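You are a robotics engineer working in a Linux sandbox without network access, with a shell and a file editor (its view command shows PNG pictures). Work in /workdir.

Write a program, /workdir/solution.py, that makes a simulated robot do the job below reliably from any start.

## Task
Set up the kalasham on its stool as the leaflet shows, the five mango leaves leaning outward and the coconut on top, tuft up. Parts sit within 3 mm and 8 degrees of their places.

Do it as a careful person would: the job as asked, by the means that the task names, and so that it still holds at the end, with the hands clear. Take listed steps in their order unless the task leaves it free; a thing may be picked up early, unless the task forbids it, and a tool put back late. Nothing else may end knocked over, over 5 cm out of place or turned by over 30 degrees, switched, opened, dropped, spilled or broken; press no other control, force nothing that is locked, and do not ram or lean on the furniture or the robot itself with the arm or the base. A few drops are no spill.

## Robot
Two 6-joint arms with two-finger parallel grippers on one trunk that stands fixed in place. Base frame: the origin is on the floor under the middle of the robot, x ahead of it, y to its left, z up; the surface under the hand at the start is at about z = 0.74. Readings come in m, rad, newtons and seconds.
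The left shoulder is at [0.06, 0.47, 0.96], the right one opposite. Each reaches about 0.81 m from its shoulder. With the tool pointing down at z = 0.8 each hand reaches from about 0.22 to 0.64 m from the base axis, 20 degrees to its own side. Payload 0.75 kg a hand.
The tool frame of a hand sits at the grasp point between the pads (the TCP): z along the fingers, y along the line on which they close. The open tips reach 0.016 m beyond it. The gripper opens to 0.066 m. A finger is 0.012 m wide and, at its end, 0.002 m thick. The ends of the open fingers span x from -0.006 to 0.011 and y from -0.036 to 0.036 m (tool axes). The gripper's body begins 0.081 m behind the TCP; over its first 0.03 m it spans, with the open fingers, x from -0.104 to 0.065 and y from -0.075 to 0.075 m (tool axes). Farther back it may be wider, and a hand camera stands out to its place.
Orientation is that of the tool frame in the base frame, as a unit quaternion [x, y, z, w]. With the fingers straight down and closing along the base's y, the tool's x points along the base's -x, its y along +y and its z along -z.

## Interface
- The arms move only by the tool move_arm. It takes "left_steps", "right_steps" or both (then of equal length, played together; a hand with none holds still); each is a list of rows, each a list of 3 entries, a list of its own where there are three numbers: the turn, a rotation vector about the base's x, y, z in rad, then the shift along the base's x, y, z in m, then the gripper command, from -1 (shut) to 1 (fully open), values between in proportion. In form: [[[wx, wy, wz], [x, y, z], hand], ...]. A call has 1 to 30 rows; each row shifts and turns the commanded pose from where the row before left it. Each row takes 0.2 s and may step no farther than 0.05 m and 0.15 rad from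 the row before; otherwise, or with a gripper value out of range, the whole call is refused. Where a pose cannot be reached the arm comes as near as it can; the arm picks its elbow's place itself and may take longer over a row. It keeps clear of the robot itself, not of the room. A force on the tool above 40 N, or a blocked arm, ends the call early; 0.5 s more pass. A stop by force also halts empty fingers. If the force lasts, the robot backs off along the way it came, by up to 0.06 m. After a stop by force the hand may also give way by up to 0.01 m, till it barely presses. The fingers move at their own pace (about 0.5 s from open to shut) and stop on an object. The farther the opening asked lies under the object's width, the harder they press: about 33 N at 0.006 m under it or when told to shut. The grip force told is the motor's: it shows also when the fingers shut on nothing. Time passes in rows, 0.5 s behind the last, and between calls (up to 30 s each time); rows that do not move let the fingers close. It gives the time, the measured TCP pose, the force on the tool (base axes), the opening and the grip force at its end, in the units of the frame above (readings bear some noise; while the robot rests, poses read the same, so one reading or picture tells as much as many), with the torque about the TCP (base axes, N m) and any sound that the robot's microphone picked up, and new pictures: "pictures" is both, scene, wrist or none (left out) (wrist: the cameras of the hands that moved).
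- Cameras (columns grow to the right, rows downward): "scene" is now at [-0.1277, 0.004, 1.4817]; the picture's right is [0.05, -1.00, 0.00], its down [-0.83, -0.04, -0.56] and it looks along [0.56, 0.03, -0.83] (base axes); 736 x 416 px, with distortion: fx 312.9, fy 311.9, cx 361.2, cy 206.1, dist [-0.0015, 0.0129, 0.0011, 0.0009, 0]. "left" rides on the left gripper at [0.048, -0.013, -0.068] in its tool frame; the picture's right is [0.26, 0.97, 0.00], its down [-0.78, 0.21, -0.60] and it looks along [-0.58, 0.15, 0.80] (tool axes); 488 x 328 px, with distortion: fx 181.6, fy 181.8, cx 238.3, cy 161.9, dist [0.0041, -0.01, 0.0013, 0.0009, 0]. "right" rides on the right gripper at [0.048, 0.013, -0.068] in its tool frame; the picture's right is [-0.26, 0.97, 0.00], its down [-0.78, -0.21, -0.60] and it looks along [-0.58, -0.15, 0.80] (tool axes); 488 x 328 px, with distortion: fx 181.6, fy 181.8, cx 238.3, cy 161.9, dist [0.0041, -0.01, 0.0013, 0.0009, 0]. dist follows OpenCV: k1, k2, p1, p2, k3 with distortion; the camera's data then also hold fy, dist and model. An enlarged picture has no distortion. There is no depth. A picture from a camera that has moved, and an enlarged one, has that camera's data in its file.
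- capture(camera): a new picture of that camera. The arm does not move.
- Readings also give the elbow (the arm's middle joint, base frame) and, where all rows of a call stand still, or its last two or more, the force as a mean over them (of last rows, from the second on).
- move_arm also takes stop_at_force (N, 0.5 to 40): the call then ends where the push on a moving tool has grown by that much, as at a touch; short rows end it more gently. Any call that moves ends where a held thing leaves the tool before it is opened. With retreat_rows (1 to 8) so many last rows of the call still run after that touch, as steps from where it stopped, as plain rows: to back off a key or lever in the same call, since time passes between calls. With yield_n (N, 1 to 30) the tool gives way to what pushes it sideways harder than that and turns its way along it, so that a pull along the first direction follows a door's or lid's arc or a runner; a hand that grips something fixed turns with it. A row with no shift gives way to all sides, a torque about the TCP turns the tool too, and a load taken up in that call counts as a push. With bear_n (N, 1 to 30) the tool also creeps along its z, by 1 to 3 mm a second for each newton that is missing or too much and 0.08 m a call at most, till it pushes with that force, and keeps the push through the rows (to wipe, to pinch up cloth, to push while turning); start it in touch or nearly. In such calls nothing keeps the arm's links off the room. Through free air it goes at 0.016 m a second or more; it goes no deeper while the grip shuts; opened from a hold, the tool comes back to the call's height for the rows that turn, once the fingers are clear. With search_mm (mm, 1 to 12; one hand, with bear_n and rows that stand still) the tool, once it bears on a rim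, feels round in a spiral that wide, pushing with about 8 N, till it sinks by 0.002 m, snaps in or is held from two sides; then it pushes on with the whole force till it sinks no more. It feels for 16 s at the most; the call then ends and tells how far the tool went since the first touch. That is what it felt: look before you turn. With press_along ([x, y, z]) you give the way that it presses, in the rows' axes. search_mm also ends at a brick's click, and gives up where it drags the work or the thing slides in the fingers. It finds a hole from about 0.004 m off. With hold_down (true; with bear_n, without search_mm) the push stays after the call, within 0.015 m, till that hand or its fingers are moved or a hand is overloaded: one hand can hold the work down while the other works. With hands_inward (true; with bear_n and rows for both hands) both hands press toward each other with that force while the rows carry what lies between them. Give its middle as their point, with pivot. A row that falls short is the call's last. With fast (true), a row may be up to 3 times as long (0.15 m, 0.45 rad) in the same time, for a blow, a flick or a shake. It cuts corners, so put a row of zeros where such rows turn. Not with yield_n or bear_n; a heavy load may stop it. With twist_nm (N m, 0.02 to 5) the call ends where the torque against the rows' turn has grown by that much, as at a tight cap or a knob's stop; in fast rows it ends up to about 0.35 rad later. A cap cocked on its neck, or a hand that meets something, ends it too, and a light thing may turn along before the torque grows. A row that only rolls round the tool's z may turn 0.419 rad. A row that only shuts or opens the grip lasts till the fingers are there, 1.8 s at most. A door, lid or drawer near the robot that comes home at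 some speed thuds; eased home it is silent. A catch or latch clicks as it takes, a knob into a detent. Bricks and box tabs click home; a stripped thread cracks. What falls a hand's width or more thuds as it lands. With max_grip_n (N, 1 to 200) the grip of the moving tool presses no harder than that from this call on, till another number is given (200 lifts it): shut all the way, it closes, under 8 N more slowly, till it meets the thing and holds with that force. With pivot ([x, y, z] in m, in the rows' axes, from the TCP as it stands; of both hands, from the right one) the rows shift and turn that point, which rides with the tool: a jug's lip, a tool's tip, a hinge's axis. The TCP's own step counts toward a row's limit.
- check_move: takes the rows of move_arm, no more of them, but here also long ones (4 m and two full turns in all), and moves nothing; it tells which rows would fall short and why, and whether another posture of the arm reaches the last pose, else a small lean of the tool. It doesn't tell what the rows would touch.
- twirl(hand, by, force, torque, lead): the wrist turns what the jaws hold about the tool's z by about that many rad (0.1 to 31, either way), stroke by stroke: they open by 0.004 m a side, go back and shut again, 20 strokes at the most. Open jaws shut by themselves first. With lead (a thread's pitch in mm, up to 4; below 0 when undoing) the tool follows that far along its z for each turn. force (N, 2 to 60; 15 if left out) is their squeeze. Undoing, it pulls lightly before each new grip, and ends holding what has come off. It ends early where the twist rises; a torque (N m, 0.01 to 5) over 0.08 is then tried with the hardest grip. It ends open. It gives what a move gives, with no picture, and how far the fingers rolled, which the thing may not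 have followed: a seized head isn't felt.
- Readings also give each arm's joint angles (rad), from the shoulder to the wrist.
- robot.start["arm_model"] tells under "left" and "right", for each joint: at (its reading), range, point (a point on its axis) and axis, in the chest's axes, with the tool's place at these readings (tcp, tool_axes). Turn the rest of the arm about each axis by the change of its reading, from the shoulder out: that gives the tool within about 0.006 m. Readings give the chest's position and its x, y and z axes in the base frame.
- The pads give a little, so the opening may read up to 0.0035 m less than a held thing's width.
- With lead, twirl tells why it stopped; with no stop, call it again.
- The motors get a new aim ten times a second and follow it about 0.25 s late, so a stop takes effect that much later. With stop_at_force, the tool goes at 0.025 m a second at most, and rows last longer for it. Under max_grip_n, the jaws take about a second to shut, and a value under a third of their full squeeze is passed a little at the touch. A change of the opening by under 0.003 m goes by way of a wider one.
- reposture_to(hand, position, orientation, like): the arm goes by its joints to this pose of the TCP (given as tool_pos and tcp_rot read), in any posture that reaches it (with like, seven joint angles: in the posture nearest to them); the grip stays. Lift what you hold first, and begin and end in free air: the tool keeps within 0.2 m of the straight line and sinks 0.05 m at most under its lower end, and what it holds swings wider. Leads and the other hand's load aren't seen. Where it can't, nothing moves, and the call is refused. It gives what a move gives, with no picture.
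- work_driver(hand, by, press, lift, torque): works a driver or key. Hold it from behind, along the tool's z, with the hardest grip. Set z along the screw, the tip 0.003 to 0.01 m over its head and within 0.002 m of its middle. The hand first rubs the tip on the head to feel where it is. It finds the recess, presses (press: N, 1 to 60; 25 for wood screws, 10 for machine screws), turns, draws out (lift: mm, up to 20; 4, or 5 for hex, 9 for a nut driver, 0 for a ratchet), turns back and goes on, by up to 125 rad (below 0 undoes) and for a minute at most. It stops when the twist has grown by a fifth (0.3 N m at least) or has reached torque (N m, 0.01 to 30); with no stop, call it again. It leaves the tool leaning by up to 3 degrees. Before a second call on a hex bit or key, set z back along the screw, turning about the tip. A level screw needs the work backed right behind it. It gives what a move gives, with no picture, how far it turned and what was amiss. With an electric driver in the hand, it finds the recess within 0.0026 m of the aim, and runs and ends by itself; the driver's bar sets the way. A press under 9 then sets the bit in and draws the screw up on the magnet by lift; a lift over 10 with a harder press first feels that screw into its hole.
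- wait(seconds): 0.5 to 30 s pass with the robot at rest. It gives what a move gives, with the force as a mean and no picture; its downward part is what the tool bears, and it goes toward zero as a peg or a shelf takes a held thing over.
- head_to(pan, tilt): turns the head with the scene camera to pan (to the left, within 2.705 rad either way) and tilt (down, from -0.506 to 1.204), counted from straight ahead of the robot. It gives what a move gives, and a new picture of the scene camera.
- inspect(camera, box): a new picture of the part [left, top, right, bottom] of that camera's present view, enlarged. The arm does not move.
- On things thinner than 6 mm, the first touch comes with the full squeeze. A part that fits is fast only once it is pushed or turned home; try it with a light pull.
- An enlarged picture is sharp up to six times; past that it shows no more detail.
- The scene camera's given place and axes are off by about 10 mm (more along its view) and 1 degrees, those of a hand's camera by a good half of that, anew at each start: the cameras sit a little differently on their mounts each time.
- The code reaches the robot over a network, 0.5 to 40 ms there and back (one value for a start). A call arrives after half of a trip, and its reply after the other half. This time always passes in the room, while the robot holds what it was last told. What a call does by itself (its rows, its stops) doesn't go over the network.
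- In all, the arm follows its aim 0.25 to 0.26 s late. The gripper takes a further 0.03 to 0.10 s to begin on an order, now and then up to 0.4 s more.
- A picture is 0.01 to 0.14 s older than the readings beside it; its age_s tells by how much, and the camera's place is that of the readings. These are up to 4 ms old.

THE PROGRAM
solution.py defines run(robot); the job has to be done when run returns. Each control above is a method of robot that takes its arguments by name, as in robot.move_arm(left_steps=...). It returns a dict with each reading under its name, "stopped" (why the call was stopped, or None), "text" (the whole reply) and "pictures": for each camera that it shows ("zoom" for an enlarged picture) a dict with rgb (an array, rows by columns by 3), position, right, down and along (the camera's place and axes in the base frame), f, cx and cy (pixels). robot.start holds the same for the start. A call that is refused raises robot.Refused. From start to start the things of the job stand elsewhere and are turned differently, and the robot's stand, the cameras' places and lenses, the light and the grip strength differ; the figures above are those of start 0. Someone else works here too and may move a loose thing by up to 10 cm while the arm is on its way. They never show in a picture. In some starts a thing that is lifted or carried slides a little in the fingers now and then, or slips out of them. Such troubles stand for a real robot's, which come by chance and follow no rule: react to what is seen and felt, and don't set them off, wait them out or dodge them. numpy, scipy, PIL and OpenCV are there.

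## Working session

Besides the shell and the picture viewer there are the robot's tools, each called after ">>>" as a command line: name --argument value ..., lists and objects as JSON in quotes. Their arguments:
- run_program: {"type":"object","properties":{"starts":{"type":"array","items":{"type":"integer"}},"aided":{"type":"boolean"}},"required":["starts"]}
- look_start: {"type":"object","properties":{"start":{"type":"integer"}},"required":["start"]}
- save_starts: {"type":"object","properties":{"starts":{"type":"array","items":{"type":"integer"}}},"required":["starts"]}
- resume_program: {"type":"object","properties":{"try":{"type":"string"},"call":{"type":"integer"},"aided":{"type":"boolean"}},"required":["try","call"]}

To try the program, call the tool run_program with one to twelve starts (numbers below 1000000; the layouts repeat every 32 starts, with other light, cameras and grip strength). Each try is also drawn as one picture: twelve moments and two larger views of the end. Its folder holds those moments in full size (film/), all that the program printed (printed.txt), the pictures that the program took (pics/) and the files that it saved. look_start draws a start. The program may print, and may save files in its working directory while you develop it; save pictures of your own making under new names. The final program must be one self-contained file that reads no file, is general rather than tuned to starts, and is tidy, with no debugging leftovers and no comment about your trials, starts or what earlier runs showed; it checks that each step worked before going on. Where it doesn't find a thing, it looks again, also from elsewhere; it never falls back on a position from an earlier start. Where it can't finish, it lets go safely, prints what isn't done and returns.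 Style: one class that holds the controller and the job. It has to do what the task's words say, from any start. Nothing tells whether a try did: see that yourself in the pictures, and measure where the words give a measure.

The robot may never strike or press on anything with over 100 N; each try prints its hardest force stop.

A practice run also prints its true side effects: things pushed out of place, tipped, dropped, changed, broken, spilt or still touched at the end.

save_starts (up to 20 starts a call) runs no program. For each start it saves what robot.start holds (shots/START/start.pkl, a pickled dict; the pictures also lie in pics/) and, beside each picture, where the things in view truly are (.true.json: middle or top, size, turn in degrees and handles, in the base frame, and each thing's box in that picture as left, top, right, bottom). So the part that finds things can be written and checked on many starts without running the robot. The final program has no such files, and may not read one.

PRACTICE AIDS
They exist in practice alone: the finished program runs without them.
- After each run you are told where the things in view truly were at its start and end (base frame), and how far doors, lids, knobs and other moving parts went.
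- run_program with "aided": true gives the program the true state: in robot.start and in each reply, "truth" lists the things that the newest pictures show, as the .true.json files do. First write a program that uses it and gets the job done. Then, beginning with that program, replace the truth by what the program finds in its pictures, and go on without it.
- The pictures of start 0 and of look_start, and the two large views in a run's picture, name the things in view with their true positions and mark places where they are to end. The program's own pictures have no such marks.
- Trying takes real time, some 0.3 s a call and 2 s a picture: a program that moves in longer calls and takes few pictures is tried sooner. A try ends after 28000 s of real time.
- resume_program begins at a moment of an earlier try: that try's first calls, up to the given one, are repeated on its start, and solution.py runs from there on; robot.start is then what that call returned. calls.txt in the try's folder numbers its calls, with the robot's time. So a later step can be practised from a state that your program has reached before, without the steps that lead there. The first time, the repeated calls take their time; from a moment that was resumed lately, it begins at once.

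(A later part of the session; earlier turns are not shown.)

```bash
cd /workdir && cat src/p_look* src/q_plan*
```

```text
    # ------------------------------------------------------------ finding and measuring

    def ground(self):
        return [(self.shape(name), self.at[name]) for name in ('table', 'board', 'rack', 'stand', 'stool')]

    def veiled(self, views, *but):
        """The views with all that could hide something in them but the named things."""
        things = self.solids(*FURNITURE, *but) + self.loads(*but)
        return [dict(view, blind=view['blind'] + things) for view in views]

    def views(self, cameras, points, *but):
        return self.veiled([self.look(camera, points) for camera in cameras], *but)

    def extent(self, name, margin=10 * MM):
        P = carry(self.where(name), self.shape(name)['sparse'])
        return np.vstack([P + margin * way for way in np.vstack([np.eye(3), -np.eye(3)])])

    def measure(self, spreads, views, tries=3):
        """Fits things (name: doubt) to views and notes those that are there. Gives the worth of each fit."""
        parts, best = [(self.shape(name), self.where(name), spread) for name, spread in spreads.items()], None
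        for attempt in range(tries):
            results, moved = fit(parts, views, seed=attempt)
            results = [rated(kind_of(name), self.shape(name), result, moved) for name, result in zip(spreads, results)]
            if best is None or results[0]['worth'] > best[0]['worth']:
                best = results
            if best[0]['worth'] > 0.6:
                break
        for name, result in zip(spreads, best):
            if result['worth'] > SURE:
                self.note(name, result['T'])
        return [result['worth'] for result in best]

    def see(self, views, kind, near=None):
        """Notes the loose parts of a kind that views show, in place of those they should have shown. Gives their names."""
        loose = [name for name in PARTS if kind_of(name) == kind and name not in self.done and not self.holder(name)]
        former = [self.at.pop(name) for name in loose
                  if name in self.at and (near is None or kind != 'leaf' or length(self.middle(name) - near) < 0.09)]
        missing = [name for name in loose if name not in self.at]
        known = self.solids(*FURNITURE) + self.loads()
        found = find(views, kind, self.shapes[kind], len(missing), known, self.ground(), self.at['board'], near, former)
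        for name, result in zip(missing, found):
            self.note(name, result['T'])
        return missing[:len(found)]

    def survey(self, view, kinds=('coconut', 'pot', 'collar', 'marigold', 'ring', 'leaf')):
        view = dict(view, T=self.head, white=self.white['scene'])
        for kind in kinds:
            self.see([view], kind)

    def furnish(self, view):
        """Notes the board, and what stands by it, from the head's overview."""
        view = dict(view, T=self.head, white=self.white.get('scene', np.array([1.07, 1, 0.82])))
        board = guess_board(view)
        if board is None:
            raise Setback('the board is not in sight')
        (result,), _ = fit([(self.shapes['board'], board, doubt([4 * MM, 4 * MM, 0], [0, 0, DEG]))], [view])
        board = result['T']
        self.at.update(board=board, table=board, wall=board, rack=board, stand=board @ frame(p=(0.08, 0.31, 0.009)),
                       leaflet=guess_leaflet(view, board))
        for camera in ('scene',) + HANDS:
            white = table_white(view if camera == 'scene' else lens_view(self.lens[camera], camera_frame(self.lens[camera])), board)
            self.white[camera] = self.white.get('scene', view['white']) if white is None else white

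    def prepare(self):
        """Finds the board and the stool, calibrates on it and finds the parts."""
        for hand in HANDS:
            self.rest(hand)
        view = self.overview()
        self.furnish(view)
        stool = guess_stool(view)
        if stool is None:
            raise Setback('the stool is not in sight')
        self.at['stool'] = stool
        if not self.calibrate():
            raise Setback('the cameras could not be calibrated on the stool')
        self.furnish(view)
        self.at['stool'] = self.squared(self.at['stool'], view)
        self.survey(view)
        self.ready = True

    def squared(self, stool, view):
        """The stool's frame turned by whole dots, so that it suits the stool's sides."""
        best = best_turn(self.shapes['stool'], stool, np.arange(4) * 22.5, [dict(view, T=self.head)])['T']
        turn = bearing((inverse(stool) @ best)[:3, 0])
        return stool @ frame(spin(2, turn - wrap(turn, 22.5 * DEG)))

    def follow_stool(self):
        """Measures the stool again, looks for it if it has been moved, and takes what stands on it along."""
        old, level = self.at['stool'], doubt([2.5 * MM, 2.5 * MM, 0], [0, 0, 1.5 * DEG])
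        if self.measure({'stool': level}, self.views(['scene'], self.extent('stool', 15 * MM), 'stool'))[0] < SURE:
            view = self.overview()
            stool = guess_stool(view)
            if stool is None:
                raise Setback('the stool is not in sight')
            stool = self.squared(stool, view)
            turn = wrap(bearing(stool[:3, 0]) - bearing(old[:3, 0]), 90 * DEG)
            self.at['stool'] = frame(spin(2, turn) @ old[:3, :3], np.r_[stool[:2, 3], old[2, 3]])
            for name in self.done:
                self.at[name] = self.at['stool'] @ inverse(old) @ self.at[name]
            self.measure({'stool': level}, self.views(['scene'], self.extent('stool', 15 * MM), 'stool'))

    def look_down(self, spot):
        """Views of a place on the table: from the nearer hand if one can see it, and from the head."""
        points = spot + box_skin(0, np.array([0.12, 0.12, 0.02]), 1)
        for hand in HANDS:
            self.rest(hand)
        views = [self.look('scene', points)]
        for hand in sorted(HANDS, key=lambda hand: -SIDE[hand] * spot[1]):
            if self.held[hand]:
                continue
            self.opening[hand] = WIDEST
            q = self.viewpoints(hand, spot, 0.18, 0.24, 35 * DEG)[:200]
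            q = q[self.clearance(hand, q, self.obstacles(hand)) > 10 * MM]
            eyes = (linkage(self.arm[hand], q)[0] @ self.arm[hand]['mount'])[:, :3, 3]
            others = [thing for thing in self.solids(*FURNITURE) if length(carry(thing[1], thing[0]['middle']) - spot) > 0.04]
            free = room(np.linspace(spot + 20 * MM * UP, eyes, 14), others).min(0)
            worth = np.minimum(free, 0.02) * 30 + 2 * unit(eyes - spot)[:, 2] - 0.5 * travel(q, self.wanted[hand])
            if len(q):
                self.go(hand, q[worth.argmax()], still=3)
                return [self.look(hand, points)] + views
        return views

    def locate(self, name):
        """Looks at a loose part from close by. Gives the names of the parts of its kind that lie there."""
        spot = self.middle(name)
        return self.see(self.look_down(spot), kind_of(name), spot)

    def search(self, name):
        """Looks for a part that isn't where it was: with the head, then along the table with the hands."""
        for hand in HANDS:
            self.rest(hand)
        self.survey(self.overview(), [kind_of(name)])
        for y, x in zip(*combinations((-0.3, -0.45, -0.15, 0.0, 0.15, 0.3, 0.45), (0.09, -0.09))):
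            if any(kind_of(other) == kind_of(name) and other in self.at and other not in self.done for other in PARTS):
                return
            spot = carry(self.at['board'], (x, y, 0))
            self.see(self.look_down(spot), kind_of(name), spot)
        raise Setback(f'the {kind_of(name)} is not to be found')

    def best_view(self, hand, q, parts, focus, things, near):
        """Of some postures, one near a given one in which a hand's camera and the head's tell best where parts
        (shape, frame) are about a point."""
        def insight(view, blind, zoom):
            gains = []
            for shape, T in parts:
                others = before(view, shape, T, blind + [part for part in parts if part[1] is not T])
                P, _, normal, _ = outline(dict(view, blind=[]), shape, T, others)
                J = normal_motion(view, P, normal, focus)[:, :3] * np.exp(-length(P - focus) / 0.05)[:, None] * zoom * MM
                gains.append(J.T @ J * facing(view, shape, T) ** 2)
            return np.array(gains)

        def blur(gains):
            return np.sqrt(np.trace(np.linalg.inv(gains + 0.1 * np.eye(3)), axis1=1, axis2=2).sum())

        head, own, costs = self.eye('scene'), self.eye(hand), []
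        for posture in q:
            limbs = self.limbs(hand, posture, self.opening[hand])
            mine = insight(dict(own, T=limbs[0][1] @ self.arm[hand]['mount']), things + limbs[:1], 2.7)
            costs.append(blur(mine + insight(head, things + limbs, 4.8)) + 0.3 * blur(mine) + 0.15 * travel(posture, near))
        return q[np.argmin(costs)]

    def watch(self, hand, parts, focus, things):
        """Takes a hand to where its camera adds most to the head's view of parts (shape, frame) about a point."""
        self.opening[hand] = WIDEST
        q = self.viewpoints(hand, focus, 0.16, 0.26, 8 * DEG, 3000)[:300]
        q = q[self.clearance(hand, q, things + parts) > 12 * MM]
        if not len(q):
            return False
        eyes = (linkage(self.arm[hand], q)[0] @ self.arm[hand]['mount'])[:, :3, 3]
        lines = np.linspace(focus + 0.25 * (eyes - focus), eyes, 12)
        promise = (np.sin(angle(eyes - focus, self.head[:3, 3] - focus)) + 20 * room(lines, things).min(0)
                   - 0.3 * travel(q, self.wanted[hand]) + self.random.uniform(0, 0.3, len(q)))
        self.go(hand, self.best_view(hand, q[np.argsort(-promise)[:12]], parts, focus, things, self.wanted[hand]), still=3)
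        return True
    # ------------------------------------------------------------ planning

    def seats(self, name):
        """The frames that a part may have in its place."""
        kind = kind_of(name)
        base = self.at[SEATS[kind].support] @ frame(p=SEATS[kind].height * UP)
        if kind == 'leaf':
            taken = [self.at[other][:3, 3] for other in self.done if other in LEAVES and other != name]
            return np.array([T for T in base @ SOCKETS if all(length(T[:3, 3] - p) > 25 * MM for p in taken)])
        # One socket is to face the robot, as nearly as can be with a leaf pointing to a side of the stool.
        facing = spin(2, np.pi + wrap(bearing(self.at['stool'][:3, 0]), 18 * DEG))
        return frame(facing @ symmetries(kind)[:, :3, :3], base[:3, 3])

    def next_seats(self, name):
        """The seats to choose from now: the far sockets come first, as other leaves would bar the way to them."""
        seats = self.seats(name)
        far = seats[:, 0, 3] > self.at['collar'][0, 3] + 20 * MM if name in LEAVES else np.zeros(len(seats), bool)
        return seats[far] if far.any() else seats

    def seat_for(self, name):
        """The seat that is nearest to a part as it is now."""
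        seats, T = self.seats(name), self.where(name)
        seat = seats[length((seats - T).reshape(-1, 16)).argmin()]
        if kind_of(name) in ('leaf', 'collar'):
            return seat
        return frame(swing(T[:3, 2], seat[:3, 2]) @ T[:3, :3], seat[:3, 3])

    def ease(self, hand, ways, things, opening):
        """What it costs the tool to pass each row of frames: infinite where joints or room don't allow it."""
        q = postures(self.arm[hand], np.stack(ways, 1))
        spare = np.minimum(slack(q).min(1), 0.9 - np.ptp(q, axis=1).max(1))
        free, opening = np.where(spare > 0.04, 1.0, 0.0), np.broadcast_to(opening, len(q))
        for key in range(len(ways)):
            live = np.flatnonzero(free > 0)
            free[live] = np.minimum(free[live], self.clearance(hand, q[live, key], things, opening[live]))
        return np.where(free > 0, np.exp(-np.abs(spare) / 0.15) + np.exp(-np.abs(free) / (2.5 * MM)), np.inf)

    def placing(self, hand, name, holds, widths, goals=None):
        """The cost of setting a part down, for each way to hold it and each goal (its seats if none are given)."""
        seat = SEATS[kind_of(name)]
        hover, drop = (seat.hover, seat.drop) if goals is None else (10 * MM, 0)
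        goals = self.next_seats(name) if goals is None else goals
        tools = raised(goals @ holds[:, None], drop).reshape(-1, 4, 4)
        ways = [tools, raised(tools, hover - drop), raised(tools, hover - drop + 30 * MM), back(tools, 20 * MM),
                back(tools, 45 * MM)]
        opening = np.repeat(np.minimum(widths + 10 * MM, WIDEST), len(goals))
        return self.ease(hand, ways, self.solids(name), opening).reshape(len(holds), len(goals))

    def best_grasp(self, name, T, hands=HANDS, loyalty=0.3):
        """The cost, hand and grasp to take a part at a frame; best is one that can seat it without a change of grip."""
        kind = kind_of(name)
        grasps = all_round(kind, self.grasps[kind])
        things = self.solids(name) + [(self.shape(name), T)]
        tools, best = T @ grasps['at'], (np.inf, None, None)
        for hand in hands:
            cost = self.ease(hand, [back(tools, far) for far in (0, 10 * MM, 25 * MM, STANDOFF)], things, grasps['opening'])
            cost[slack(postures(self.arm[hand], raised(tools, LIFT))) < 0.04] = np.inf
            numbers = np.unique(grasps['number'][cost < np.inf])
            onward, usable = np.full(len(self.grasps[kind]['at']), DETOUR), subset(self.grasps[kind], numbers)
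            onward[numbers] = self.placing(hand, name, usable['at'], usable['width']).min(1, initial=DETOUR)
            way = travel(postures(self.arm[hand], back(tools, STANDOFF)), self.wanted[hand])
            cost += grasps['cost'] + onward[grasps['number']] + loyalty * way
            i = cost.argmin()
            if cost[i] < best[0]:
                best = (cost[i], hand, subset(grasps, i))
        return best

    def meeting(self, giver):
        """A posture in which a hand can pass on what it holds, and the other hand's grasp; or None."""
        (name, G), taker = self.held[giver], OTHER[giver]
        grasps, giving = self.grasps[kind_of(name)], inverse(G)
        gripper = [(make_fingers(self.width(giver) + 12 * MM), giving), (make_housing(), giving)]
        free = np.min([gripper_room(back(grasps['at'], far), grasps['opening'], gripper) for far in (0, 20 * MM)], 0)
        own = np.min([gripper_room(back(grasps['at'], far), grasps['opening'], [(self.shape(name), np.eye(4))])
                      for far in (0, 20 * MM)], 0)
        keep = (free > 4 * MM) & (own > 2 * MM)
        grasps = subset(grasps, keep)
        cost = grasps['cost'] + np.exp(1 - free[keep] / (4 * MM))
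        cost += self.placing(taker, name, grasps['at'], grasps['width']).min(1, initial=DETOUR)
        grasps, cost = subset(grasps, np.argsort(cost)[:24]), np.sort(cost)[:24]
        spots = self.random.uniform((0.33, -0.3, 0.86), (0.55, 0.3, 1.0), (5000, 3))
        spots = spots[length((spots - self.at['stool'][:3, 3])[:, :2]) > 0.17]
        R = Rotation.from_quat(self.random.standard_normal((len(spots), 4))).as_matrix()
        frames = frame(R, spots - R @ self.shape(name)['middle'])
        frames = frames[slack(postures(self.arm[giver], frames @ giving)) > 0.15]
        mine, theirs = postures(self.arm[giver], frames @ giving), postures(self.arm[taker], frames[:, None] @ grasps['at'])
        total = (cost + np.exp(-slack(theirs) / 0.15) + (np.exp(-slack(mine) / 0.15) + 2 * frames[:, 2, 3]
                                                         + 0.3 * travel(mine, self.wanted[giver]))[:, None])
        for i, j in zip(*np.unravel_index(np.argsort(total, None)[:60], total.shape)):
            grasp, tool = subset(grasps, j), frames[i:i + 1] @ giving
            taking = frames[i:i + 1] @ grasp['at']
            if (self.ease(taker, [taking, back(taking, STANDOFF)], self.solids() + self.limbs(giver, mine[i])[2:], WIDEST)
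                    + self.ease(giver, [tool, back(tool, STANDOFF)], self.solids(), WIDEST))[0] < np.inf:
                return mine[i], dict(grasp, holds=grasp['at'])
        return None

    def spare_place(self, hand):
        """A frame on the felt at which a hand can set its load down and it can be taken up better; or None."""
        name, G = self.held[hand]
        shape, board = self.shape(name), self.at['board']
        R = spin(2, np.arange(12) * 30 * DEG) @ spin(1, RESTS[kind_of(name)][0][0] * DEG)
        if kind_of(name) in ('ring', 'marigold'):
            R = np.vstack([R, R @ spin(0, np.pi)])
        height = -((shape['skin'] - shape['middle']) @ R[0, 2]).min()
        x, y = combinations(np.linspace(-0.12, 0.12, 7), np.linspace(-0.34, 0.34, 18))
        spots = carry(board, np.column_stack([x, y, 0 * x + height]))
        rim = spots[:, None] + circle(shape['reach'] * 0.8, 5 * MM - height, 16)[0]
        spots = spots[room(np.hstack([rim, spots[:, None]]), self.solids(*FURNITURE), 0.05).min(1) > 12 * MM]
        goals = frame(R, spots[:, None] - R @ shape['middle']).reshape(-1, 4, 4)
        cost = self.placing(hand, name, inverse(G)[None], np.array([self.width(hand)]), goals).reshape(len(spots), -1)
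        usable = np.flatnonzero(cost.min(1) < np.inf)
        near = length(spots[usable] - self.at['stool'][:3, 3]) + self.random.uniform(0, 0.12, len(usable))
        options = [(cost[i].min(), goals[i * len(R) + cost[i].argmin()]) for i in usable[np.argsort(near)[:10]]]
        return min(options, key=lambda option: option[0] + self.best_grasp(name, option[1], loyalty=0)[0],
                   default=(0, None))[1]
```

```bash
cd /workdir && cat src/n_route* src/o_calib*; cat dev/build.sh; ls dev; cat dev/t1.py
```

```text
    # ------------------------------------------------------------ keeping clear

    def shape(self, name):
        return self.shapes[kind_of(name)]

    def holder(self, name):
        return next((hand for hand in HANDS if self.held[hand] and self.held[hand][0] == name), None)

    def where(self, name):
        """A thing's frame, also while it is held."""
        hand = self.holder(name)
        return self.at[name] if hand is None else self.tool(hand) @ self.held[hand][1]

    def note(self, name, T):
        if kind_of(name) in ('ring', 'marigold') and T[2, 2] < 0:
            T = T @ frame(spin(0, np.pi))
        hand = self.holder(name)
        if hand is None:
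            self.at[name] = T
        else:
            self.held[hand] = (name, inverse(self.tool(hand)) @ T)

    def middle(self, name):
        return carry(self.where(name), self.shape(name)['middle'])

    def solids(self, *but):
        """The things that stand or lie somewhere, with their frames."""
        return [(self.shape(name), T) for name, T in self.at.items() if name not in but]

    def limbs(self, hand, q=None, opening=None):
        """An arm's parts with their frames, the fingers first."""
        T, elbow = linkage(self.arm[hand], self.posture(hand) if q is None else q)
        wrist = carry(T, -WRIST_TO_TCP * UP)
        return [(make_fingers(self.width(hand) if opening is None else opening), T), (make_housing(), T),
                (make_limb(elbow, wrist), np.eye(4)), (make_limb(self.arm[hand]['shoulder'], elbow), np.eye(4))]

    def loads(self, *but):
        """What the hands hold, with its frames."""
        return [(self.shape(held[0]), self.where(held[0])) for held in self.held.values() if held and held[0] not in but]

    def obstacles(self, hand):
        return self.solids() + self.limbs(OTHER[hand]) + self.loads(*(self.held[hand] or ())[:1])

    def clearance(self, hand, q, things, opening=None, carried=None):
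        """For each posture, the room that the arm has beyond what it should have."""
        T, elbow = linkage(self.arm[hand], q)
        if opening is None:
            opening = max(self.width(hand), self.opening[hand])
        forearm = np.linspace(elbow, carry(T, -WRIST_TO_TCP * UP), 7, axis=-2)
        free = np.minimum(gripper_room(T, opening, things), room(forearm, things, 0.08).min(-1) - 0.05)
        if carried is not None:
            free = np.minimum(free, room(carry(T @ carried[1], self.shape(carried[0])['sparse']), things).min(-1) - 4 * MM)
        return free

    def way_clear(self, hand, a, b, things, least):
        """Whether the straight way between postures is clear; only near its ends may it be as tight as least."""
        far = travel(a, b)
        q = np.linspace(a, b, int(far / 0.012) + 2)
        for part in (slice(2, None, 5), slice(None)):
            from_end = np.minimum(travel(q[part], least[0]), travel(q[part], least[1]))
            needed = np.minimum(least[2] + 0.15 * from_end, 10 * MM)
            if (self.clearance(hand, q[part], things, carried=self.held[hand]) < needed).any():
                return False
        return True

    def route(self, hand, goal):
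        """Corners of a clear way to a posture, or None."""
        start, things = self.posture(hand), self.obstacles(hand)
        tightest = self.clearance(hand, np.array([start, goal]), things, carried=self.held[hand]).min()
        least = (start, goal, min(tightest - 2 * MM, 0))
        if self.way_clear(hand, start, goal, things, least):
            return [goal]
        reached = ([[start]], [[goal]])
        for attempt in range(160):
            mine, theirs = reached[attempt % 2], reached[1 - attempt % 2]
            way = mine[self.random.integers(len(mine))] if attempt > 40 else mine[0]
            step = self.random.normal([0, -0.3, 0, 0, 0, 0], [0.12, 0.15, 0.25, 0.2, 0.25, 0.2])
            step += self.random.uniform(0, 0.3) * (rest_posture(hand) - way[-1])
            via = np.clip(way[-1] + step * self.random.uniform(0.4, 1 + attempt / 60), LOWEST, HIGHEST)
            if not self.way_clear(hand, way[-1], via, things, least):
                continue
            mine.append(way + [via])
            for rest in sorted(theirs, key=lambda other: travel(other[-1], via))[:3]:
                if self.way_clear(hand, via, rest[-1], things, least):
                    corners = way + [via] + rest[::-1]
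                    return (corners[::-1] if attempt % 2 else corners)[1:]
        return None

    def go(self, hand, goal, still=0):
        """Takes an arm to a posture, round whatever is in the way."""
        if travel(goal, self.wanted[hand]) < 1e-3 and not still:
            return
        corners = self.route(hand, goal)
        if corners is None:
            raise Setback(f'no clear way for the {hand} arm')
        self.move(hand, corners, 0.7 if self.held[hand] else 1.0, still)
        if still:
            self.learn(hand, 0.5)

    def rest(self, hand):
        self.go(hand, rest_posture(hand))

    def viewpoints(self, hand, target, near, far, lowest, count=1500):
        """Postures within reach from which a hand's camera sees a point ahead of its fingers."""
        rise, distance = self.random.uniform(lowest, 85 * DEG, count), self.random.uniform(near, far, (count, 1))
        out = heading(self.random.uniform(0, 2 * np.pi, count)) * np.cos(rise)[:, None] + np.sin(rise)[:, None] * UP
        R = axes(-out, self.random.standard_normal((count, 3))) @ spin(0, -self.random.uniform(12, 24, count) * DEG)
        q = postures(self.arm[hand], frame(R, target + out * distance) @ inverse(self.arm[hand]['mount']))
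        return q[slack(q) > 0.08]

    # ------------------------------------------------------------ calibration

    def telling_postures(self, hand, count):
        """Postures whose views of the stool tell most about an arm's errors."""
        stool = self.at['stool']
        q = self.viewpoints(hand, stool[:3, 3], 0.19, 0.3, 35 * DEG, 3000)
        q = q[(np.abs(q[:, 3]) < 2.2) & (np.abs(q[:, 5]) < 2.6)][:250]
        q = q[self.clearance(hand, q, self.obstacles(hand) + [(make_block((400, 600, 75)), frame(p=(0.55, 0, 0.8)))]) > 0.012]

        def sights(errors):
            arm = make_arm(hand, self.mount[hand], errors * ERROR_SPREAD)
            P = into(linkage(arm, q)[0] @ arm['mount'], stool_dots(stool)[::4])
            return (P[..., :2] / P[..., 2:]).reshape(len(q), -1)

        size = len(ERROR_SPREAD)
        J = np.stack([sights(0.01 * step) - sights(0 * step) for step in np.eye(size)], -1) / (0.01 * 0.002)
        gains, known, chosen = np.swapaxes(J, 1, 2) @ J, np.eye(size), []
        for _ in range(count):
            worth = np.linalg.slogdet(known + gains)[1]
            worth[chosen] = -np.inf
            chosen.append(worth.argmax())
            known = known + gains[chosen[-1]]
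        return list(q[chosen])

    def calibrate(self):
        """Learns from the stool's dots how the arms and cameras differ from what their readings say."""
        head = camera_frame(self.lens['scene'])
        sightings = []

        def sight(camera, leeway):
            stool = self.at['stool']
            view = self.look(camera, carry(stool, box_skin(0, np.array([55 * MM + leeway] * 2 + [MM]), 1)))
            found = match_dots(view, stool, 2 * leeway)
            if found is not None:
                sightings.append((view, *found))
                self.arm, self.head, self.at['stool'], misfit = calibrated(sightings, self.mount, head, stool)
            return found is not None

        if not sight('scene', 10 * MM):
            return False
        for hand in HANDS:
            seen = 0
            for _ in range(3):
                todo = self.telling_postures(hand, 8 - seen)
                while todo:
                    q = todo.pop(int(np.argmin(travel(np.array(todo), self.posture(hand)))))
                    with suppress(Setback):
                        self.go(hand, q, still=3)
                        seen += sight(hand, (30 if seen < 3 else 12) * MM)
                if seen >= 7:
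                    break
            self.rest(hand)
            if seen < 5:
                return False
        return True

#!/bin/sh
# usage: dev/build.sh [experiment]   (no argument: the final program)
cd /workdir
if [ -n "$1" ]; then cat src/[a-y]_*.py dev/rec.py dev/$1.py > solution.py; else cat src/[a-z]_*.py > solution.py; fi
python3 -c "compile(open('solution.py').read(),'solution.py','exec')"
a4.py
base.py
brief.sh
build.sh
c1.pkl
c1.py
c2.py
c3.py
c4.pkl
c4.py
c5.py
c6.py
c7.py
cal.pkl
cal0.py
cal1.py
cal2.py
cal3.py
cal4.py
cal5.py
dots.py
dry.py
e1.py
e2.py
e3.py
e4.py
e5.py
ed.py
f1.py
f2.py
f3.py
fake.py
fits.py
g1.py
g2.py
g3.py
g4.py
g5.py
g6.py
geo.pkl
geo0.py
grip.pkl
log.sh
mont.py
p1.py
rec.py
refit.py
s1.py
s2.py
s3.py
snap.py
surv.pkl
t1.py
tools.py
def run(robot):
    k=Dev(Recorder(robot)); t0=time.process_time(); k.patience=5
    k.work(); k.finish(); k.say('cpu',time.process_time()-t0); print(len(k.done),'done')
```

```bash
cd /workdir && cat dev/rec.py dev/snap.py dev/log.sh dev/brief.sh dev/fits.py dev/ed.py; cat src/d_vision*
```

```text
# ======== development harness
import pickle, time, sys, os, traceback, copy
np.set_printoptions(precision=3, suppress=True, linewidth=170)
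TRUE=dict(ring='pot ring',pot='kalasham pot',marigold='marigold',collar='collar',coconut='coconut',leaf='mango',stool='stool')
STATE=('arm','head','mount','nominal','at','held','opening','wanted','drag','aim','white','done','reply','lens','random')
class Recorder:
    def __init__(s,robot):
        s.robot=robot; s.start=robot.start; s.Refused=robot.Refused; s.n=0; s.file=open('log.pkl','wb'); s.truth={}; s.keep(robot.start); s.put('start',{},robot.start)
    def keep(s,r):
        if r.get('truth'): s.truth=r['truth']
    def put(s,name,kw,r):
        r=dict(r); r['pictures']={c:{k:v for k,v in p.items() if k!='rgb'} for c,p in r.get('pictures',{}).items()}
        pickle.dump((name,kw,r),s.file); s.file.flush()
    def __getattr__(s,name):
        def call(**kw):
            r=getattr(s.robot,name)(**kw); s.n+=1; s.put(name,kw,r); s.keep(r)
            odd=[l for l in r.get('text','').split('\n') if 'reach' in l or 'sound' in l or 'hear' in l or 'microphone' in l]
            if r.get('stopped') or odd:
                with open('log.txt','a') as f: print('!! call',s.n,r.get('stopped'),odd,file=f)
            return r
        return call
def true(robot,name): return [t for t in robot.start['truth'] if name in t['name']]
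def slim(view): return {k:v for k,v in view.items() if k not in('tones','blind','hsv')}
def drawn(view,items,size=330):
    im=np.ascontiguousarray(view['rgb'][...,::-1]); al=[outline(view,sh,T,[it for j,it in enumerate(items) if j!=k]) for k,(sh,T) in enumerate(items)]
    a=np.vstack([project(view,carry(T,sh['sparse'])) for sh,T in items]); a=np.clip(a,0,im.shape[1::-1]); c=(a.min(0)+a.max(0))/2; h=max((a.max(0)-a.min(0)).max()/2*1.25,20); k=size/2/h
    im=cv2.warpAffine(im,np.column_stack([k*np.eye(2),size/2-k*c]),(size,size),flags=cv2.INTER_CUBIC)
    for P,uv,n,kind in al:
        for p in uv: cv2.circle(im,tuple(int(x*16) for x in (p-c)*k+size/2),12,(255,255,0),-1,cv2.LINE_AA,4)
    return im
_mf,_ml=make_fingers,make_limb
def make_fingers(o): return dict(_mf(o),tag=('make_fingers',o))
def make_limb(a,b): return dict(_ml(a,b),tag=('make_limb',a,b))
RATED=[]; _rated=rated
def rated(kind,shape,result,views):
    r=_rated(kind,shape,result,views); RATED.append((r,views)); return r
class Dev(Kalasham):
    def say(s,*a):
        with open('log.txt','a') as f: print('%4d %4.0fs'%(s.robot.n,s.reply['clock']),*a,file=f)
    def look(s,*a,**k):
        v=super().look(*a,**k); v['call']=s.robot.n; return v
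    def packed(s,v):
        names={id(x):n for n,x in s.shapes.items()}
        d={k:v[k] for k in('T','f','c','camera','q','white','doubt','call') if k in v}
        d['blind']=[(names.get(id(x)) or x.get('tag',('make_housing',)),T) for x,T in v['blind']]
        if v['rgb'].shape[1]>800: d['rgb']=v['rgb']
        return d
    def state(s):
        d={k:getattr(s,k) for k in vars(s) if k not in('robot','shapes','grasps')}; d['reply']={k:v for k,v in s.reply.items() if k!='pictures'}
        d['lens']={c:dict(p,rgb=np.zeros(p['rgb'].shape[:2]+(0,),np.uint8)) for c,p in s.lens.items()}; return d
    def snap(s,tag,*args):
        os.makedirs('snap',exist_ok=True); pickle.dump((s.state(),args,s.robot.truth),open('snap/%04d_%s.pkl'%(s.robot.n,tag),'wb'))
    def versus(s,name):
        t=[x for x in s.robot.truth if TRUE.get(kind_of(name),'?') in x['name']]
        if not t or not(name in s.at or s.holder(name)): return ''
        c=s.middle(name)+getattr(s,'gauge',0); x=min(t,key=lambda x:length(c-x['centre'])); T=s.where(name)
        return 'err%s tilt %.0f/%d'%(((c-x['centre'])*1000).round().astype(int),angle(T[:3,2],UP)/DEG,x['tilt'])
    def picture(s,tag,names,views):
        items=[(s.shape(n),s.where(n)) for n in names if n in s.at or s.holder(n)]
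        if items: os.makedirs('fits',exist_ok=True); cv2.imwrite('fits/%04d_%s.jpg'%(s.robot.n,tag),np.hstack([drawn(v,items) for v in views]),[1,88])
    def best_rated(s,step=1):
        r=RATED[:]; RATED.clear(); i=max(range(0,len(r),step),key=lambda i:r[i][0]['worth']); return r[i:i+step],len(r)//step
    def measure(s,spreads,views,*a):
        RATED.clear(); old={n:s.where(n) for n in spreads}; s.snap('measure',spreads,[s.packed(v) for v in views]); w=super().measure(spreads,views,*a); R,tries=s.best_rated(len(spreads))
        for n,(r,v) in zip(spreads,R): s.say('  fit',n,'%.2f'%r['worth'],' '.join('%.2f/%d'%x for x in r['per_view']),'moved %.1fmm %.1f°'%(length(carry(old[n],s.shape(n)['middle'])-carry(r['T'],s.shape(n)['middle']))*1000,angle(old[n][:3,2],r['T'][:3,2])/DEG),s.versus(n))
        s.picture(list(spreads)[0],spreads,R[0][1]); return w
    def check_load(s,hand):
        RATED.clear(); name,G=s.held[hand]; s.snap('load',hand); ok=super().check_load(hand); ((r,v),),tries=s.best_rated(); D=inverse(s.tool(hand))@r['T']
        s.say('  load',name,'%.2f'%r['worth'],' '.join('%.2f/%d'%x for x in r['per_view']),'tries',tries,'shift',((carry(D@inverse(G),FINGERTIP)-FINGERTIP)*1000).round(1),'turn',(rotvec((D@inverse(G))[:3,:3])/DEG).round(),'w %.1f'%(s.width(hand)*1000),s.versus(name))
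        s.picture('load',[name],v); return ok
    def see(s,views,kind,near=None):
        RATED.clear(); s.snap('see',[s.packed(v) for v in views],kind,near); f=super().see(views,kind,near)
        w=lambda n:max([r['worth'] for r,_ in RATED if length(carry(r['T'],s.shape(n)['middle'])-s.middle(n))<1e-5],default=0)
        s.say('  see',kind,views[0]['camera'],[n+' %.2f '%w(n)+s.versus(n) for n in f]); s.picture('see'+kind,f,views); return f
    def misfit(s,name):
        m=super().misfit(name); T,S=s.where(name),s.seat_for(name); s.say('  misfit',name,((T-S)[:3,3]*1000).round(1),'%.1f°'%(m[2]/DEG)); return m
    def settle(s,hand,goal,onward,point=FINGERTIP,*a,**k):
        n=s.robot.n; super().settle(hand,goal,onward,point,*a,**k); s.say('  settle x%d'%(s.robot.n-n),(s.miss(hand,goal,point)*1000).round(1))
    def grip(s,hand,opening):
        goal=linkage(s.arm[hand],s.wanted[hand])[0]; a=s.miss(hand,goal,FINGERTIP); super().grip(hand,opening)
        s.say('  grip',hand,'miss',(a*1000).round(1),'->',(s.miss(hand,goal,FINGERTIP)*1000).round(1),'w %.1f'%(s.width(hand)*1000),'F',s.reply[hand+'_finger_force'],'lean %.0f'%(angle(goal[:3,2],-UP)/DEG))
    def approach(s,hand,name,g): s.say('approach',hand,name,'w%.0f'%(g['width']*1000),'tip',(carry(g['at'],FINGERTIP)*1000).round(),'cost %.1f'%g['cost']); super().approach(hand,name,g)
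    def place(s,hand,seat): s.say('place',hand,s.held[hand][0]); return super().place(hand,seat)
    def put_down(s,hand): s.say('put down',hand); return super().put_down(hand)
    def pass_over(s,hand): s.say('pass',hand); return super().pass_over(hand)
    def seated(s,name,*a):
        ok=super().seated(name,*a); s.say('SEATED' if ok else 'NOT SEATED',name); return ok
    def calibrate(s):
        ok=super().calibrate(); t=[x for x in s.robot.start.get('truth',[]) if 'stool' in x['name']]
        if t: s.gauge=np.r_[(t[0]['centre']-s.at['stool'][:3,3])[:2],0]
        s.say('calibrated',ok,getattr(s,'gauge',None)); return ok
    def report(s,t): s.say('SETBACK' if 'Setback' in t else 'END',t)
    def review(s): s.snap('review'); s.say('review'); super().review(); s.say('reviewed',s.done)
    def advance(s,name): s.snap('advance',name); return super().advance(name)
"restores the program's state at a snapshot of a run"
import tools
from tools import *
exec(compile(open('/workdir/dev/rec.py').read(),'rec.py','exec'),tools.__dict__)
from tools import Dev, drawn, TRUE
from functools import cache
SHAPES=make_shapes(); GRASPS={k:make_grasps(k,SHAPES[k]) for k in SEATS}
log_of=cache(load_log)
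class Again:
    "gives the logged replies again"
    def __init__(s,folder,n,truth): s.L=log_of(folder); s.n=n; s.truth=truth; s.start=s.L[0][2]
    def __getattr__(s,name):
        def call(**kw):
            s.n+=1; assert s.L[s.n][0]==name,(s.n,name); r=with_rgb(s.L[s.n][2]); s.truth=r.get('truth') or s.truth; return r
        return call
class Off(Dev):
    def say(s,*a): s.lines.append(' '.join(map(str,a))); s.loud and print(s.lines[-1])
    def snap(s,*a): pass
    def picture(s,tag,names,views):
        items=[(s.shape(n),s.where(n)) for n in names if n in s.at or s.holder(n)]
        if items and s.draw: s.shots.append(np.hstack([drawn(v,items) for v in views]))
    def unpacked(s,d):
        v=dict(d,blind=[(s.shapes[x] if isinstance(x,str) else getattr(tools,x[0])(*x[1:]),T) for x,T in d['blind']])
        if 'rgb' not in v: v['rgb']=cv2.imread(s.robot.L[d['call']][2]['pictures']['zoom']['file'])[...,::-1].copy()
        return v
def restore(file,loud=True,draw=True):
    folder=os.path.dirname(os.path.dirname(file)); state,args,*truth=pickle.load(open(file,'rb')); k=Off.__new__(Off); k.__dict__.update(state)
    k.shapes,k.grasps,k.loud,k.draw,k.lines,k.shots=SHAPES,GRASPS,loud,draw,[],[]; k.robot=Again(folder,int(os.path.basename(file)[:4]),truth[0] if truth else [])
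    return k,args
def snaps(run,pat='*'): return sorted(glob.glob(f'/workdir/runs/{run}/snap/{pat}.pkl'))
def sheet(ims,cols=2,path='/tmp/v.png',scale=1):
    h=max(i.shape[0] for i in ims); w=max(i.shape[1] for i in ims); ims=[np.pad(i,((0,h-i.shape[0]),(0,w-i.shape[1]),(0,0))) for i in ims]; ims+=[0*ims[0]]*(-len(ims)%cols)
    cv2.imwrite(path,cv2.resize(np.vstack([np.hstack(ims[i:i+cols]) for i in range(0,len(ims),cols)]),None,fx=scale,fy=scale,interpolation=cv2.INTER_AREA))
#!/bin/sh
# usage: dev/log.sh run from to [exclude]
awk -v a=$2 -v b=$3 '{n=($1=="!!")?$3:$1} n+0>=a && n+0<=b' /workdir/runs/$1/log.txt | grep -vE "${4:-^$}" | cut -c1-${W:-150} | sed 's/  */ /g'
#!/bin/sh
# usage: dev/brief.sh run [pattern]
for d in /workdir/runs/$1_start*; do echo "== $d"; grep -E "${2:-approach|load|misfit|SEATED|SETBACK|!!|pass|put|cpu}" $d/log.txt | cut -c1-150; done
"usage: fits.py scale run call call ... -> /tmp/v.png"
import sys,glob,cv2,numpy as np
scale=float(sys.argv[1]); I=[]
for a in sys.argv[2:]:
    if '_' in a: run=a; continue
    for f in sorted(glob.glob('/workdir/runs/%s/fits/%04d_*.jpg'%(run,int(a)))):
        im=cv2.imread(f); cv2.putText(im,run[-4:]+' '+a,(4,16),0,.55,(255,255,255),1); I.append(im)
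w=max(i.shape[1] for i in I); I=[np.pad(i,((0,0),(0,w-i.shape[1]),(0,0))) for i in I]; c=2 if len(I)>1 and w<700 else 1; I+=[0*I[0]]*(-len(I)%c)
cv2.imwrite('/tmp/v.png',cv2.resize(np.vstack([np.hstack(I[i:i+c]) for i in range(0,len(I),c)]),None,fx=scale,fy=scale,interpolation=cv2.INTER_AREA))
def sub(path,a,b):
    path='/workdir/src/'+path if '/' not in path else path
    s=open(path).read(); assert a in s,(path,a[:60]); open(path,'w').write(s.replace(a,b,1))
def between(path,a,b,new):
    path='/workdir/src/'+path if '/' not in path else path
    s=open(path).read(); i=s.index(a); j=s.index(b,i) if b else len(s); open(path,'w').write(s[:i]+new+s[j:])
# ---------------------------------------------------------------- pictures
# A view is a dict: "rgb", "T" (the camera's frame: right, down, along), "f", "c" and "blind" (solids
# with their frames that may hide things).

def camera_frame(picture):
    u, _, v = np.linalg.svd(np.column_stack([picture['right'], picture['down'], picture['along']]))
    return frame(u @ v, picture['position'])


def lens_view(picture, T):
    return dict(rgb=picture['rgb'], T=T, f=picture['f'], c=np.array([picture['cx'], picture['cy']]))


def mosaic(views):
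    """One view from several that were taken from the same place, their exposures matched where they overlap."""
    f, c = views[0]['f'], np.max([view['c'] for view in views], 0)
    size = tuple(np.max([c - view['c'] + view['rgb'].shape[1::-1] for view in views], 0).astype(int))
    whole, filled = np.zeros((size[1], size[0], 3), np.float32), np.zeros(size[::-1], bool)
    for view in views:
        k = f / view['f']
        place = np.column_stack([k * np.eye(2), c - k * view['c']])
        tile = cv2.warpAffine(view['rgb'], place, size, flags=cv2.INTER_CUBIC, borderMode=cv2.BORDER_REPLICATE)
        covers = cv2.warpAffine(np.ones(view['rgb'].shape[:2], np.float32), place, size) > 0.99
        both = covers & filled
        gain = whole[both].sum(0) / (tile[both].sum(0) + 1) if both.sum() > 500 else 1.0
        whole[covers & ~filled] = tile[covers & ~filled] * gain
        filled |= covers
    whole *= 150 / np.percentile(whole[::4, ::4, 1], 80)
    return dict(views[0], rgb=np.clip(whole, 0, 255).astype(np.uint8), c=c)


def project(view, P):
    Q = into(view['T'], P)
    return Q[..., :2] / np.maximum(Q[..., 2:], 1e-4) * view['f'] + view['c']


def rays(view, uv):
    d = (np.asarray(uv, float) - view['c']) / view['f']
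    return unit(np.concatenate([d, np.ones_like(d[..., :1])], -1) @ view['T'][:3, :3].T)


def on_plane(view, uv, z):
    d, eye = rays(view, uv), view['T'][:3, 3]
    return eye + d * (z - eye[2]) / np.minimum(d[..., 2:], -1e-3)


def in_picture(view, uv, margin=2):
    height, width = view['rgb'].shape[:2]
    return (uv >= margin).all(-1) & (uv[..., 0] < width - 1 - margin) & (uv[..., 1] < height - 1 - margin)


def sample(image, uv):
    flat = uv.reshape(-1, uv.shape[-2], 2).astype(np.float32)
    out = cv2.remap(image, flat, None, cv2.INTER_LINEAR, borderMode=cv2.BORDER_REPLICATE)
    return out.reshape(uv.shape[:-1] + image.shape[2:])


def tones(view):
    """Greenness, yellowness and brightness, as logarithms, so that shade changes mainly the last."""
    if 'tones' not in view:
        r, g, b = cv2.split(np.log(cv2.GaussianBlur(view['rgb'].astype(np.float32), (0, 0), 0.7) + 12))
        view['tones'] = cv2.merge([1.3 * (g - r), 0.7 * ((g + r) / 2 - b), 0.75 * (0.3 * r + 0.6 * g + 0.1 * b)])
    return view['tones']


def hidden(shape, T, P, eye, margin, pitch):
    """Which of the points the solid hides from the eye."""
    Q, e = into(T, P), into(T, eye)
    d, far = unit(e - Q), length(e - Q)
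    nearest = ((shape['middle'] - Q) * d).sum(1)
    chord = (shape['reach'] + abs(margin)) ** 2 - length(Q + d * nearest[:, None] - shape['middle']) ** 2
    chord = np.sqrt(np.maximum(chord, 0))
    t, end = np.maximum(nearest - chord, 1.2 * MM), np.minimum(nearest + chord, far - 5 * MM)
    out, live = np.zeros(len(P), bool), np.flatnonzero(t < end)
    while len(live):
        room = shape['distance'](Q[live] + d[live] * t[live, None]) - margin
        out[live[room < 0]] = True
        t[live] += np.maximum(room * 0.9, pitch)
        live = live[(room >= 0) & (t[live] < end[live])]
    return out


def before(view, shape, T, things):
    """Those of the things that could hide some of a solid, even if it were a little elsewhere."""
    eye, middle = view['T'][:3, 3], carry(T, shape['middle'])
    line = np.linspace(eye, middle, 40)
    width = np.linspace(0, shape['reach'] + 15 * MM, 40) + length(middle - eye) / 80 + 5 * MM
    return [(other, at) for other, at in things if (other['distance'](into(at, line)) < width).any()]


def outline(view, shape, T, others=()):
    """The edge samples of a solid that show in a view: points, pixels, normals in the picture, kinds."""
    eye = view['T'][:3, 3]
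    P, D, kind = shape['edges'](into(T, eye))
    P, D = carry(T, P), D @ T[:3, :3].T
    uv = project(view, P)
    keep = in_picture(view, uv) & (length(np.cross(D, unit(P - eye))) > 0.2) & (into(view['T'], P)[:, 2] > 0.02)
    keep[keep] = ~hidden(shape, T, P[keep], eye, -0.3 * MM, 0.9 * MM)
    for other, at in list(view['blind']) + list(others):
        keep[keep] = ~hidden(other, at, P[keep], eye, other.get('halo', -0.3 * MM), 1.2 * MM)
    along = unit(project(view, P + D * 1e-4) - uv)
    return P[keep], uv[keep], np.column_stack([-along[:, 1], along[:, 0]])[keep], kind[keep]


def edge_strength(view, uv, normal, kind, span):
    """For each sample, how much like its edge the picture is at each pixel along its normal (0 to 1)."""
    steps = np.arange(-span - 2, span + 3)
    across = np.column_stack([normal[:, 1], -normal[:, 0]])
    line = uv[:, None] + steps[:, None] * normal[:, None]
    profile = sum(sample(tones(view), line + k * across[:, None]) for k in (-1.3, 0, 1.3)) / 3
    slope = (profile[:, 3:-1] - profile[:, 1:-3]) / 2
    strength = length(slope)
    green = kind == GREEN
    strength[green] = np.maximum(-slope[green][..., 0], 0) * 0.8 + 0.2 * strength[green]
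    light = profile[kind == VEIN][..., 2]
    strength[kind == VEIN] = np.maximum(light[:, 2:-2] - np.maximum(light[:, 4:], light[:, :-4]), 0)
    return strength / (strength + 0.035)


def nearest_edges(strength, width):
    """Offset and strength of the edge that each sample most likely belongs to."""
    span = strength.shape[1] // 2
    left, mid, right = strength[:, :-2], strength[:, 1:-1], strength[:, 2:]
    offset = np.arange(1 - span, span) + 0.5 * (left - right) / np.minimum(left - 2 * mid + right, -1e-6)
    worth = np.where((mid >= left) & (mid > right) & (mid > 0.27), mid * np.exp(-0.5 * (offset / width) ** 2), 0)
    rows, best = np.arange(len(mid)), worth.argmax(1)
    found = worth[rows, best] > 0
    return np.where(found, offset[rows, best], 0), np.where(found, mid[rows, best], 0)


def doubt(shift, turn):
    """The spread of a pose: standard deviations of its shift (m) and its turn (rad), per axis or for all."""
    return np.diag(np.r_[np.broadcast_to(shift, 3), np.broadcast_to(turn, 3)].astype(float))


def swinging(tool, middle, shift, turn):
    """The spread of a part that may slide between the pads and swing about the line on which they close."""
    R, arm = tool[:3, :3], middle - carry(tool, FINGERTIP)
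    turns = R * [turn / 2, turn, turn / 2]
    return np.block([[R * [shift, shift / 2, shift], np.cross(turns.T, arm).T], [np.zeros((3, 3)), turns]])


# How far the head's camera and a hand's may be from where they are thought to be.
VIEW_DOUBT = (doubt(0.5 * MM, 0.1 * DEG), doubt(1.5 * MM, 0.3 * DEG))
SURE = 0.45


def normal_motion(view, P, normal, about):
    """Pixels along each normal per unit of shift, and of turn about a point, of the sampled points."""
    Q = into(view['T'], P)
    g = np.column_stack([normal, -(normal * Q[:, :2]).sum(1) / Q[:, 2]]) * (view['f'] / Q[:, 2:])
    g = g @ view['T'][:3, :3].T
    return np.hstack([g, np.cross(P - about, g)])


def fit(parts, views, search=True, seed=0):
    """Lays solids (shape, frame, doubt) over the edges in the views; a view's "doubt" lets its camera move.

    Gives for each part a dict: "T", "cov" (of its middle's shift and its turn), "match" (the share of its
    visible edge samples that lie on an edge), "count" and "per_view"; and the views as they were moved.
    """
    rng = np.random.default_rng(seed)
    views = [dict(view, tones=tones(view), blind=[thing for thing in view['blind'] if any(
        before(view, *part[:2], [thing]) for part in parts)]) for view in views]
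    spreads = [part[2] for part in parts] + [view.get('doubt', doubt(0, 0)) for view in views]
    pivots = [carry(T, shape['middle']) for shape, T, _ in parts]
    pivots += [pivots[0]] * len(views)
    starts = [part[1] for part in parts] + [view['T'] for view in views]
    size = 6 * len(spreads)
    u = np.zeros(size)

    def linearise(scale, least):
        moves = [S @ x for S, x in zip(spreads, u.reshape(-1, 6))]
        now = [shifted(turned(T, m[3:], c), m[:3]) for T, m, c in zip(starts, moves, pivots)]
        moved = [dict(view, T=T) for view, T in zip(views, now[len(parts):])]
        found = []
        for k, view in enumerate(moved, len(parts)):
            for i, (shape, _, _) in enumerate(parts):
                others = [(part[0], now[j]) for j, part in enumerate(parts) if j != i]
                P, uv, normal, kind = outline(view, shape, now[i], others)
                coarse = np.maximum(shape.get('rough', 0) * view['f'] / into(view['T'], P)[:, 2:], 1)
                J = np.zeros((len(P), size))
                for b, sign in ((i, 1), (k, -1)):
                    J[:, 6 * b:6 * b + 6] = sign * normal_motion(view, P, normal, pivots[b] + moves[b][:3]) @ spreads[b]
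                found.append((i, k - len(parts), view, uv, normal * coarse, kind, J / coarse))
        J = np.vstack([item[6] for item in found])
        if len(J) < 12:
            return now, moved, J, None, None
        span = int(np.clip(3 * scale * np.percentile(length(J), 80), least, 70))
        table = np.vstack([edge_strength(*item[2:6], span) for item in found if len(item[3])])
        return now, moved, J, table, np.vstack([np.tile(item[:2], (len(item[3]), 1)) for item in found])

    for scale in (1.0, 0.45, 0.15) if search else ():
        _, _, J, table, _ = linearise(scale, 5)
        if table is None:
            break
        span = table.shape[1] // 2
        table = np.maximum(table - gaussian_filter1d(table, 5, axis=1), 0) + 0.25 * table
        mean, root, rows = np.zeros(size), np.eye(size) * scale, np.arange(len(J)) * table.shape[1]
        for _ in range(7):
            tries = mean + rng.standard_normal((500, size)) @ root.T
            tries[0] = mean
            blur = np.clip(np.median(length(J @ root)) / 4, 0.5, 5)
            soft = gaussian_filter1d(maximum_filter1d(table, int(blur) * 2 + 1, axis=1), blur, axis=1).ravel()
            at = np.clip(np.rint((tries @ J.T).astype(np.float32)) + span, 0, 2 * span).astype(int)
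            worth = soft[at + rows].mean(1) - 0.002 * ((u + tries) ** 2).sum(1)
            best = tries[np.argsort(-worth)[:40]]
            new = np.average(best, 0, weights=np.linspace(1, 0.1, 40) ** 2)
            spread = (best - new).T @ (best - new) / 40
            root = np.linalg.cholesky(0.8 * spread + 0.2 * root @ root.T + 1e-8 * np.eye(size))
            mean = new
        u = u + mean
    normal_matrix = np.eye(size)
    for width in (3.0, 2.0, 1.3, 1.0):
        _, _, J, table, _ = linearise(0, int(2.5 * width) + 2)
        if table is None:
            break
        offset, strength = nearest_edges(table, width)
        step = np.zeros(size)
        for _ in range(4):
            w = strength / (1 + ((offset - J @ step) / (0.6 * width)) ** 2) ** 2 * 0.5
            normal_matrix = (J.T * w) @ J + np.eye(size)
            step = np.linalg.solve(normal_matrix, (J.T * w) @ offset - u)
        u = u + step
    now, moved, J, table, owner = linearise(0, 4)
    cov = np.linalg.inv(normal_matrix)
    if table is None:
        good, owner = np.zeros(0), np.zeros((0, 2))
    else:
        offset, strength = nearest_edges(table, 1.0)
        good = (strength > 0) * np.exp(-0.5 * (offset / 0.9) ** 2)
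    results = []
    for i in range(len(parts)):
        mine, b = owner[:, 0] == i, slice(6 * i, 6 * i + 6)
        shares = [good[mine & (owner[:, 1] == k)] for k in range(len(views))]
        results.append(dict(T=now[i], cov=spreads[i] @ cov[b, b] @ spreads[i].T, count=int(mine.sum()),
                            match=good[mine].sum() / max(mine.sum(), 1), strain=length(u[b]),
                            per_view=[(x.sum() / max(len(x), 1), len(x)) for x in shares]))
    return results, moved
```

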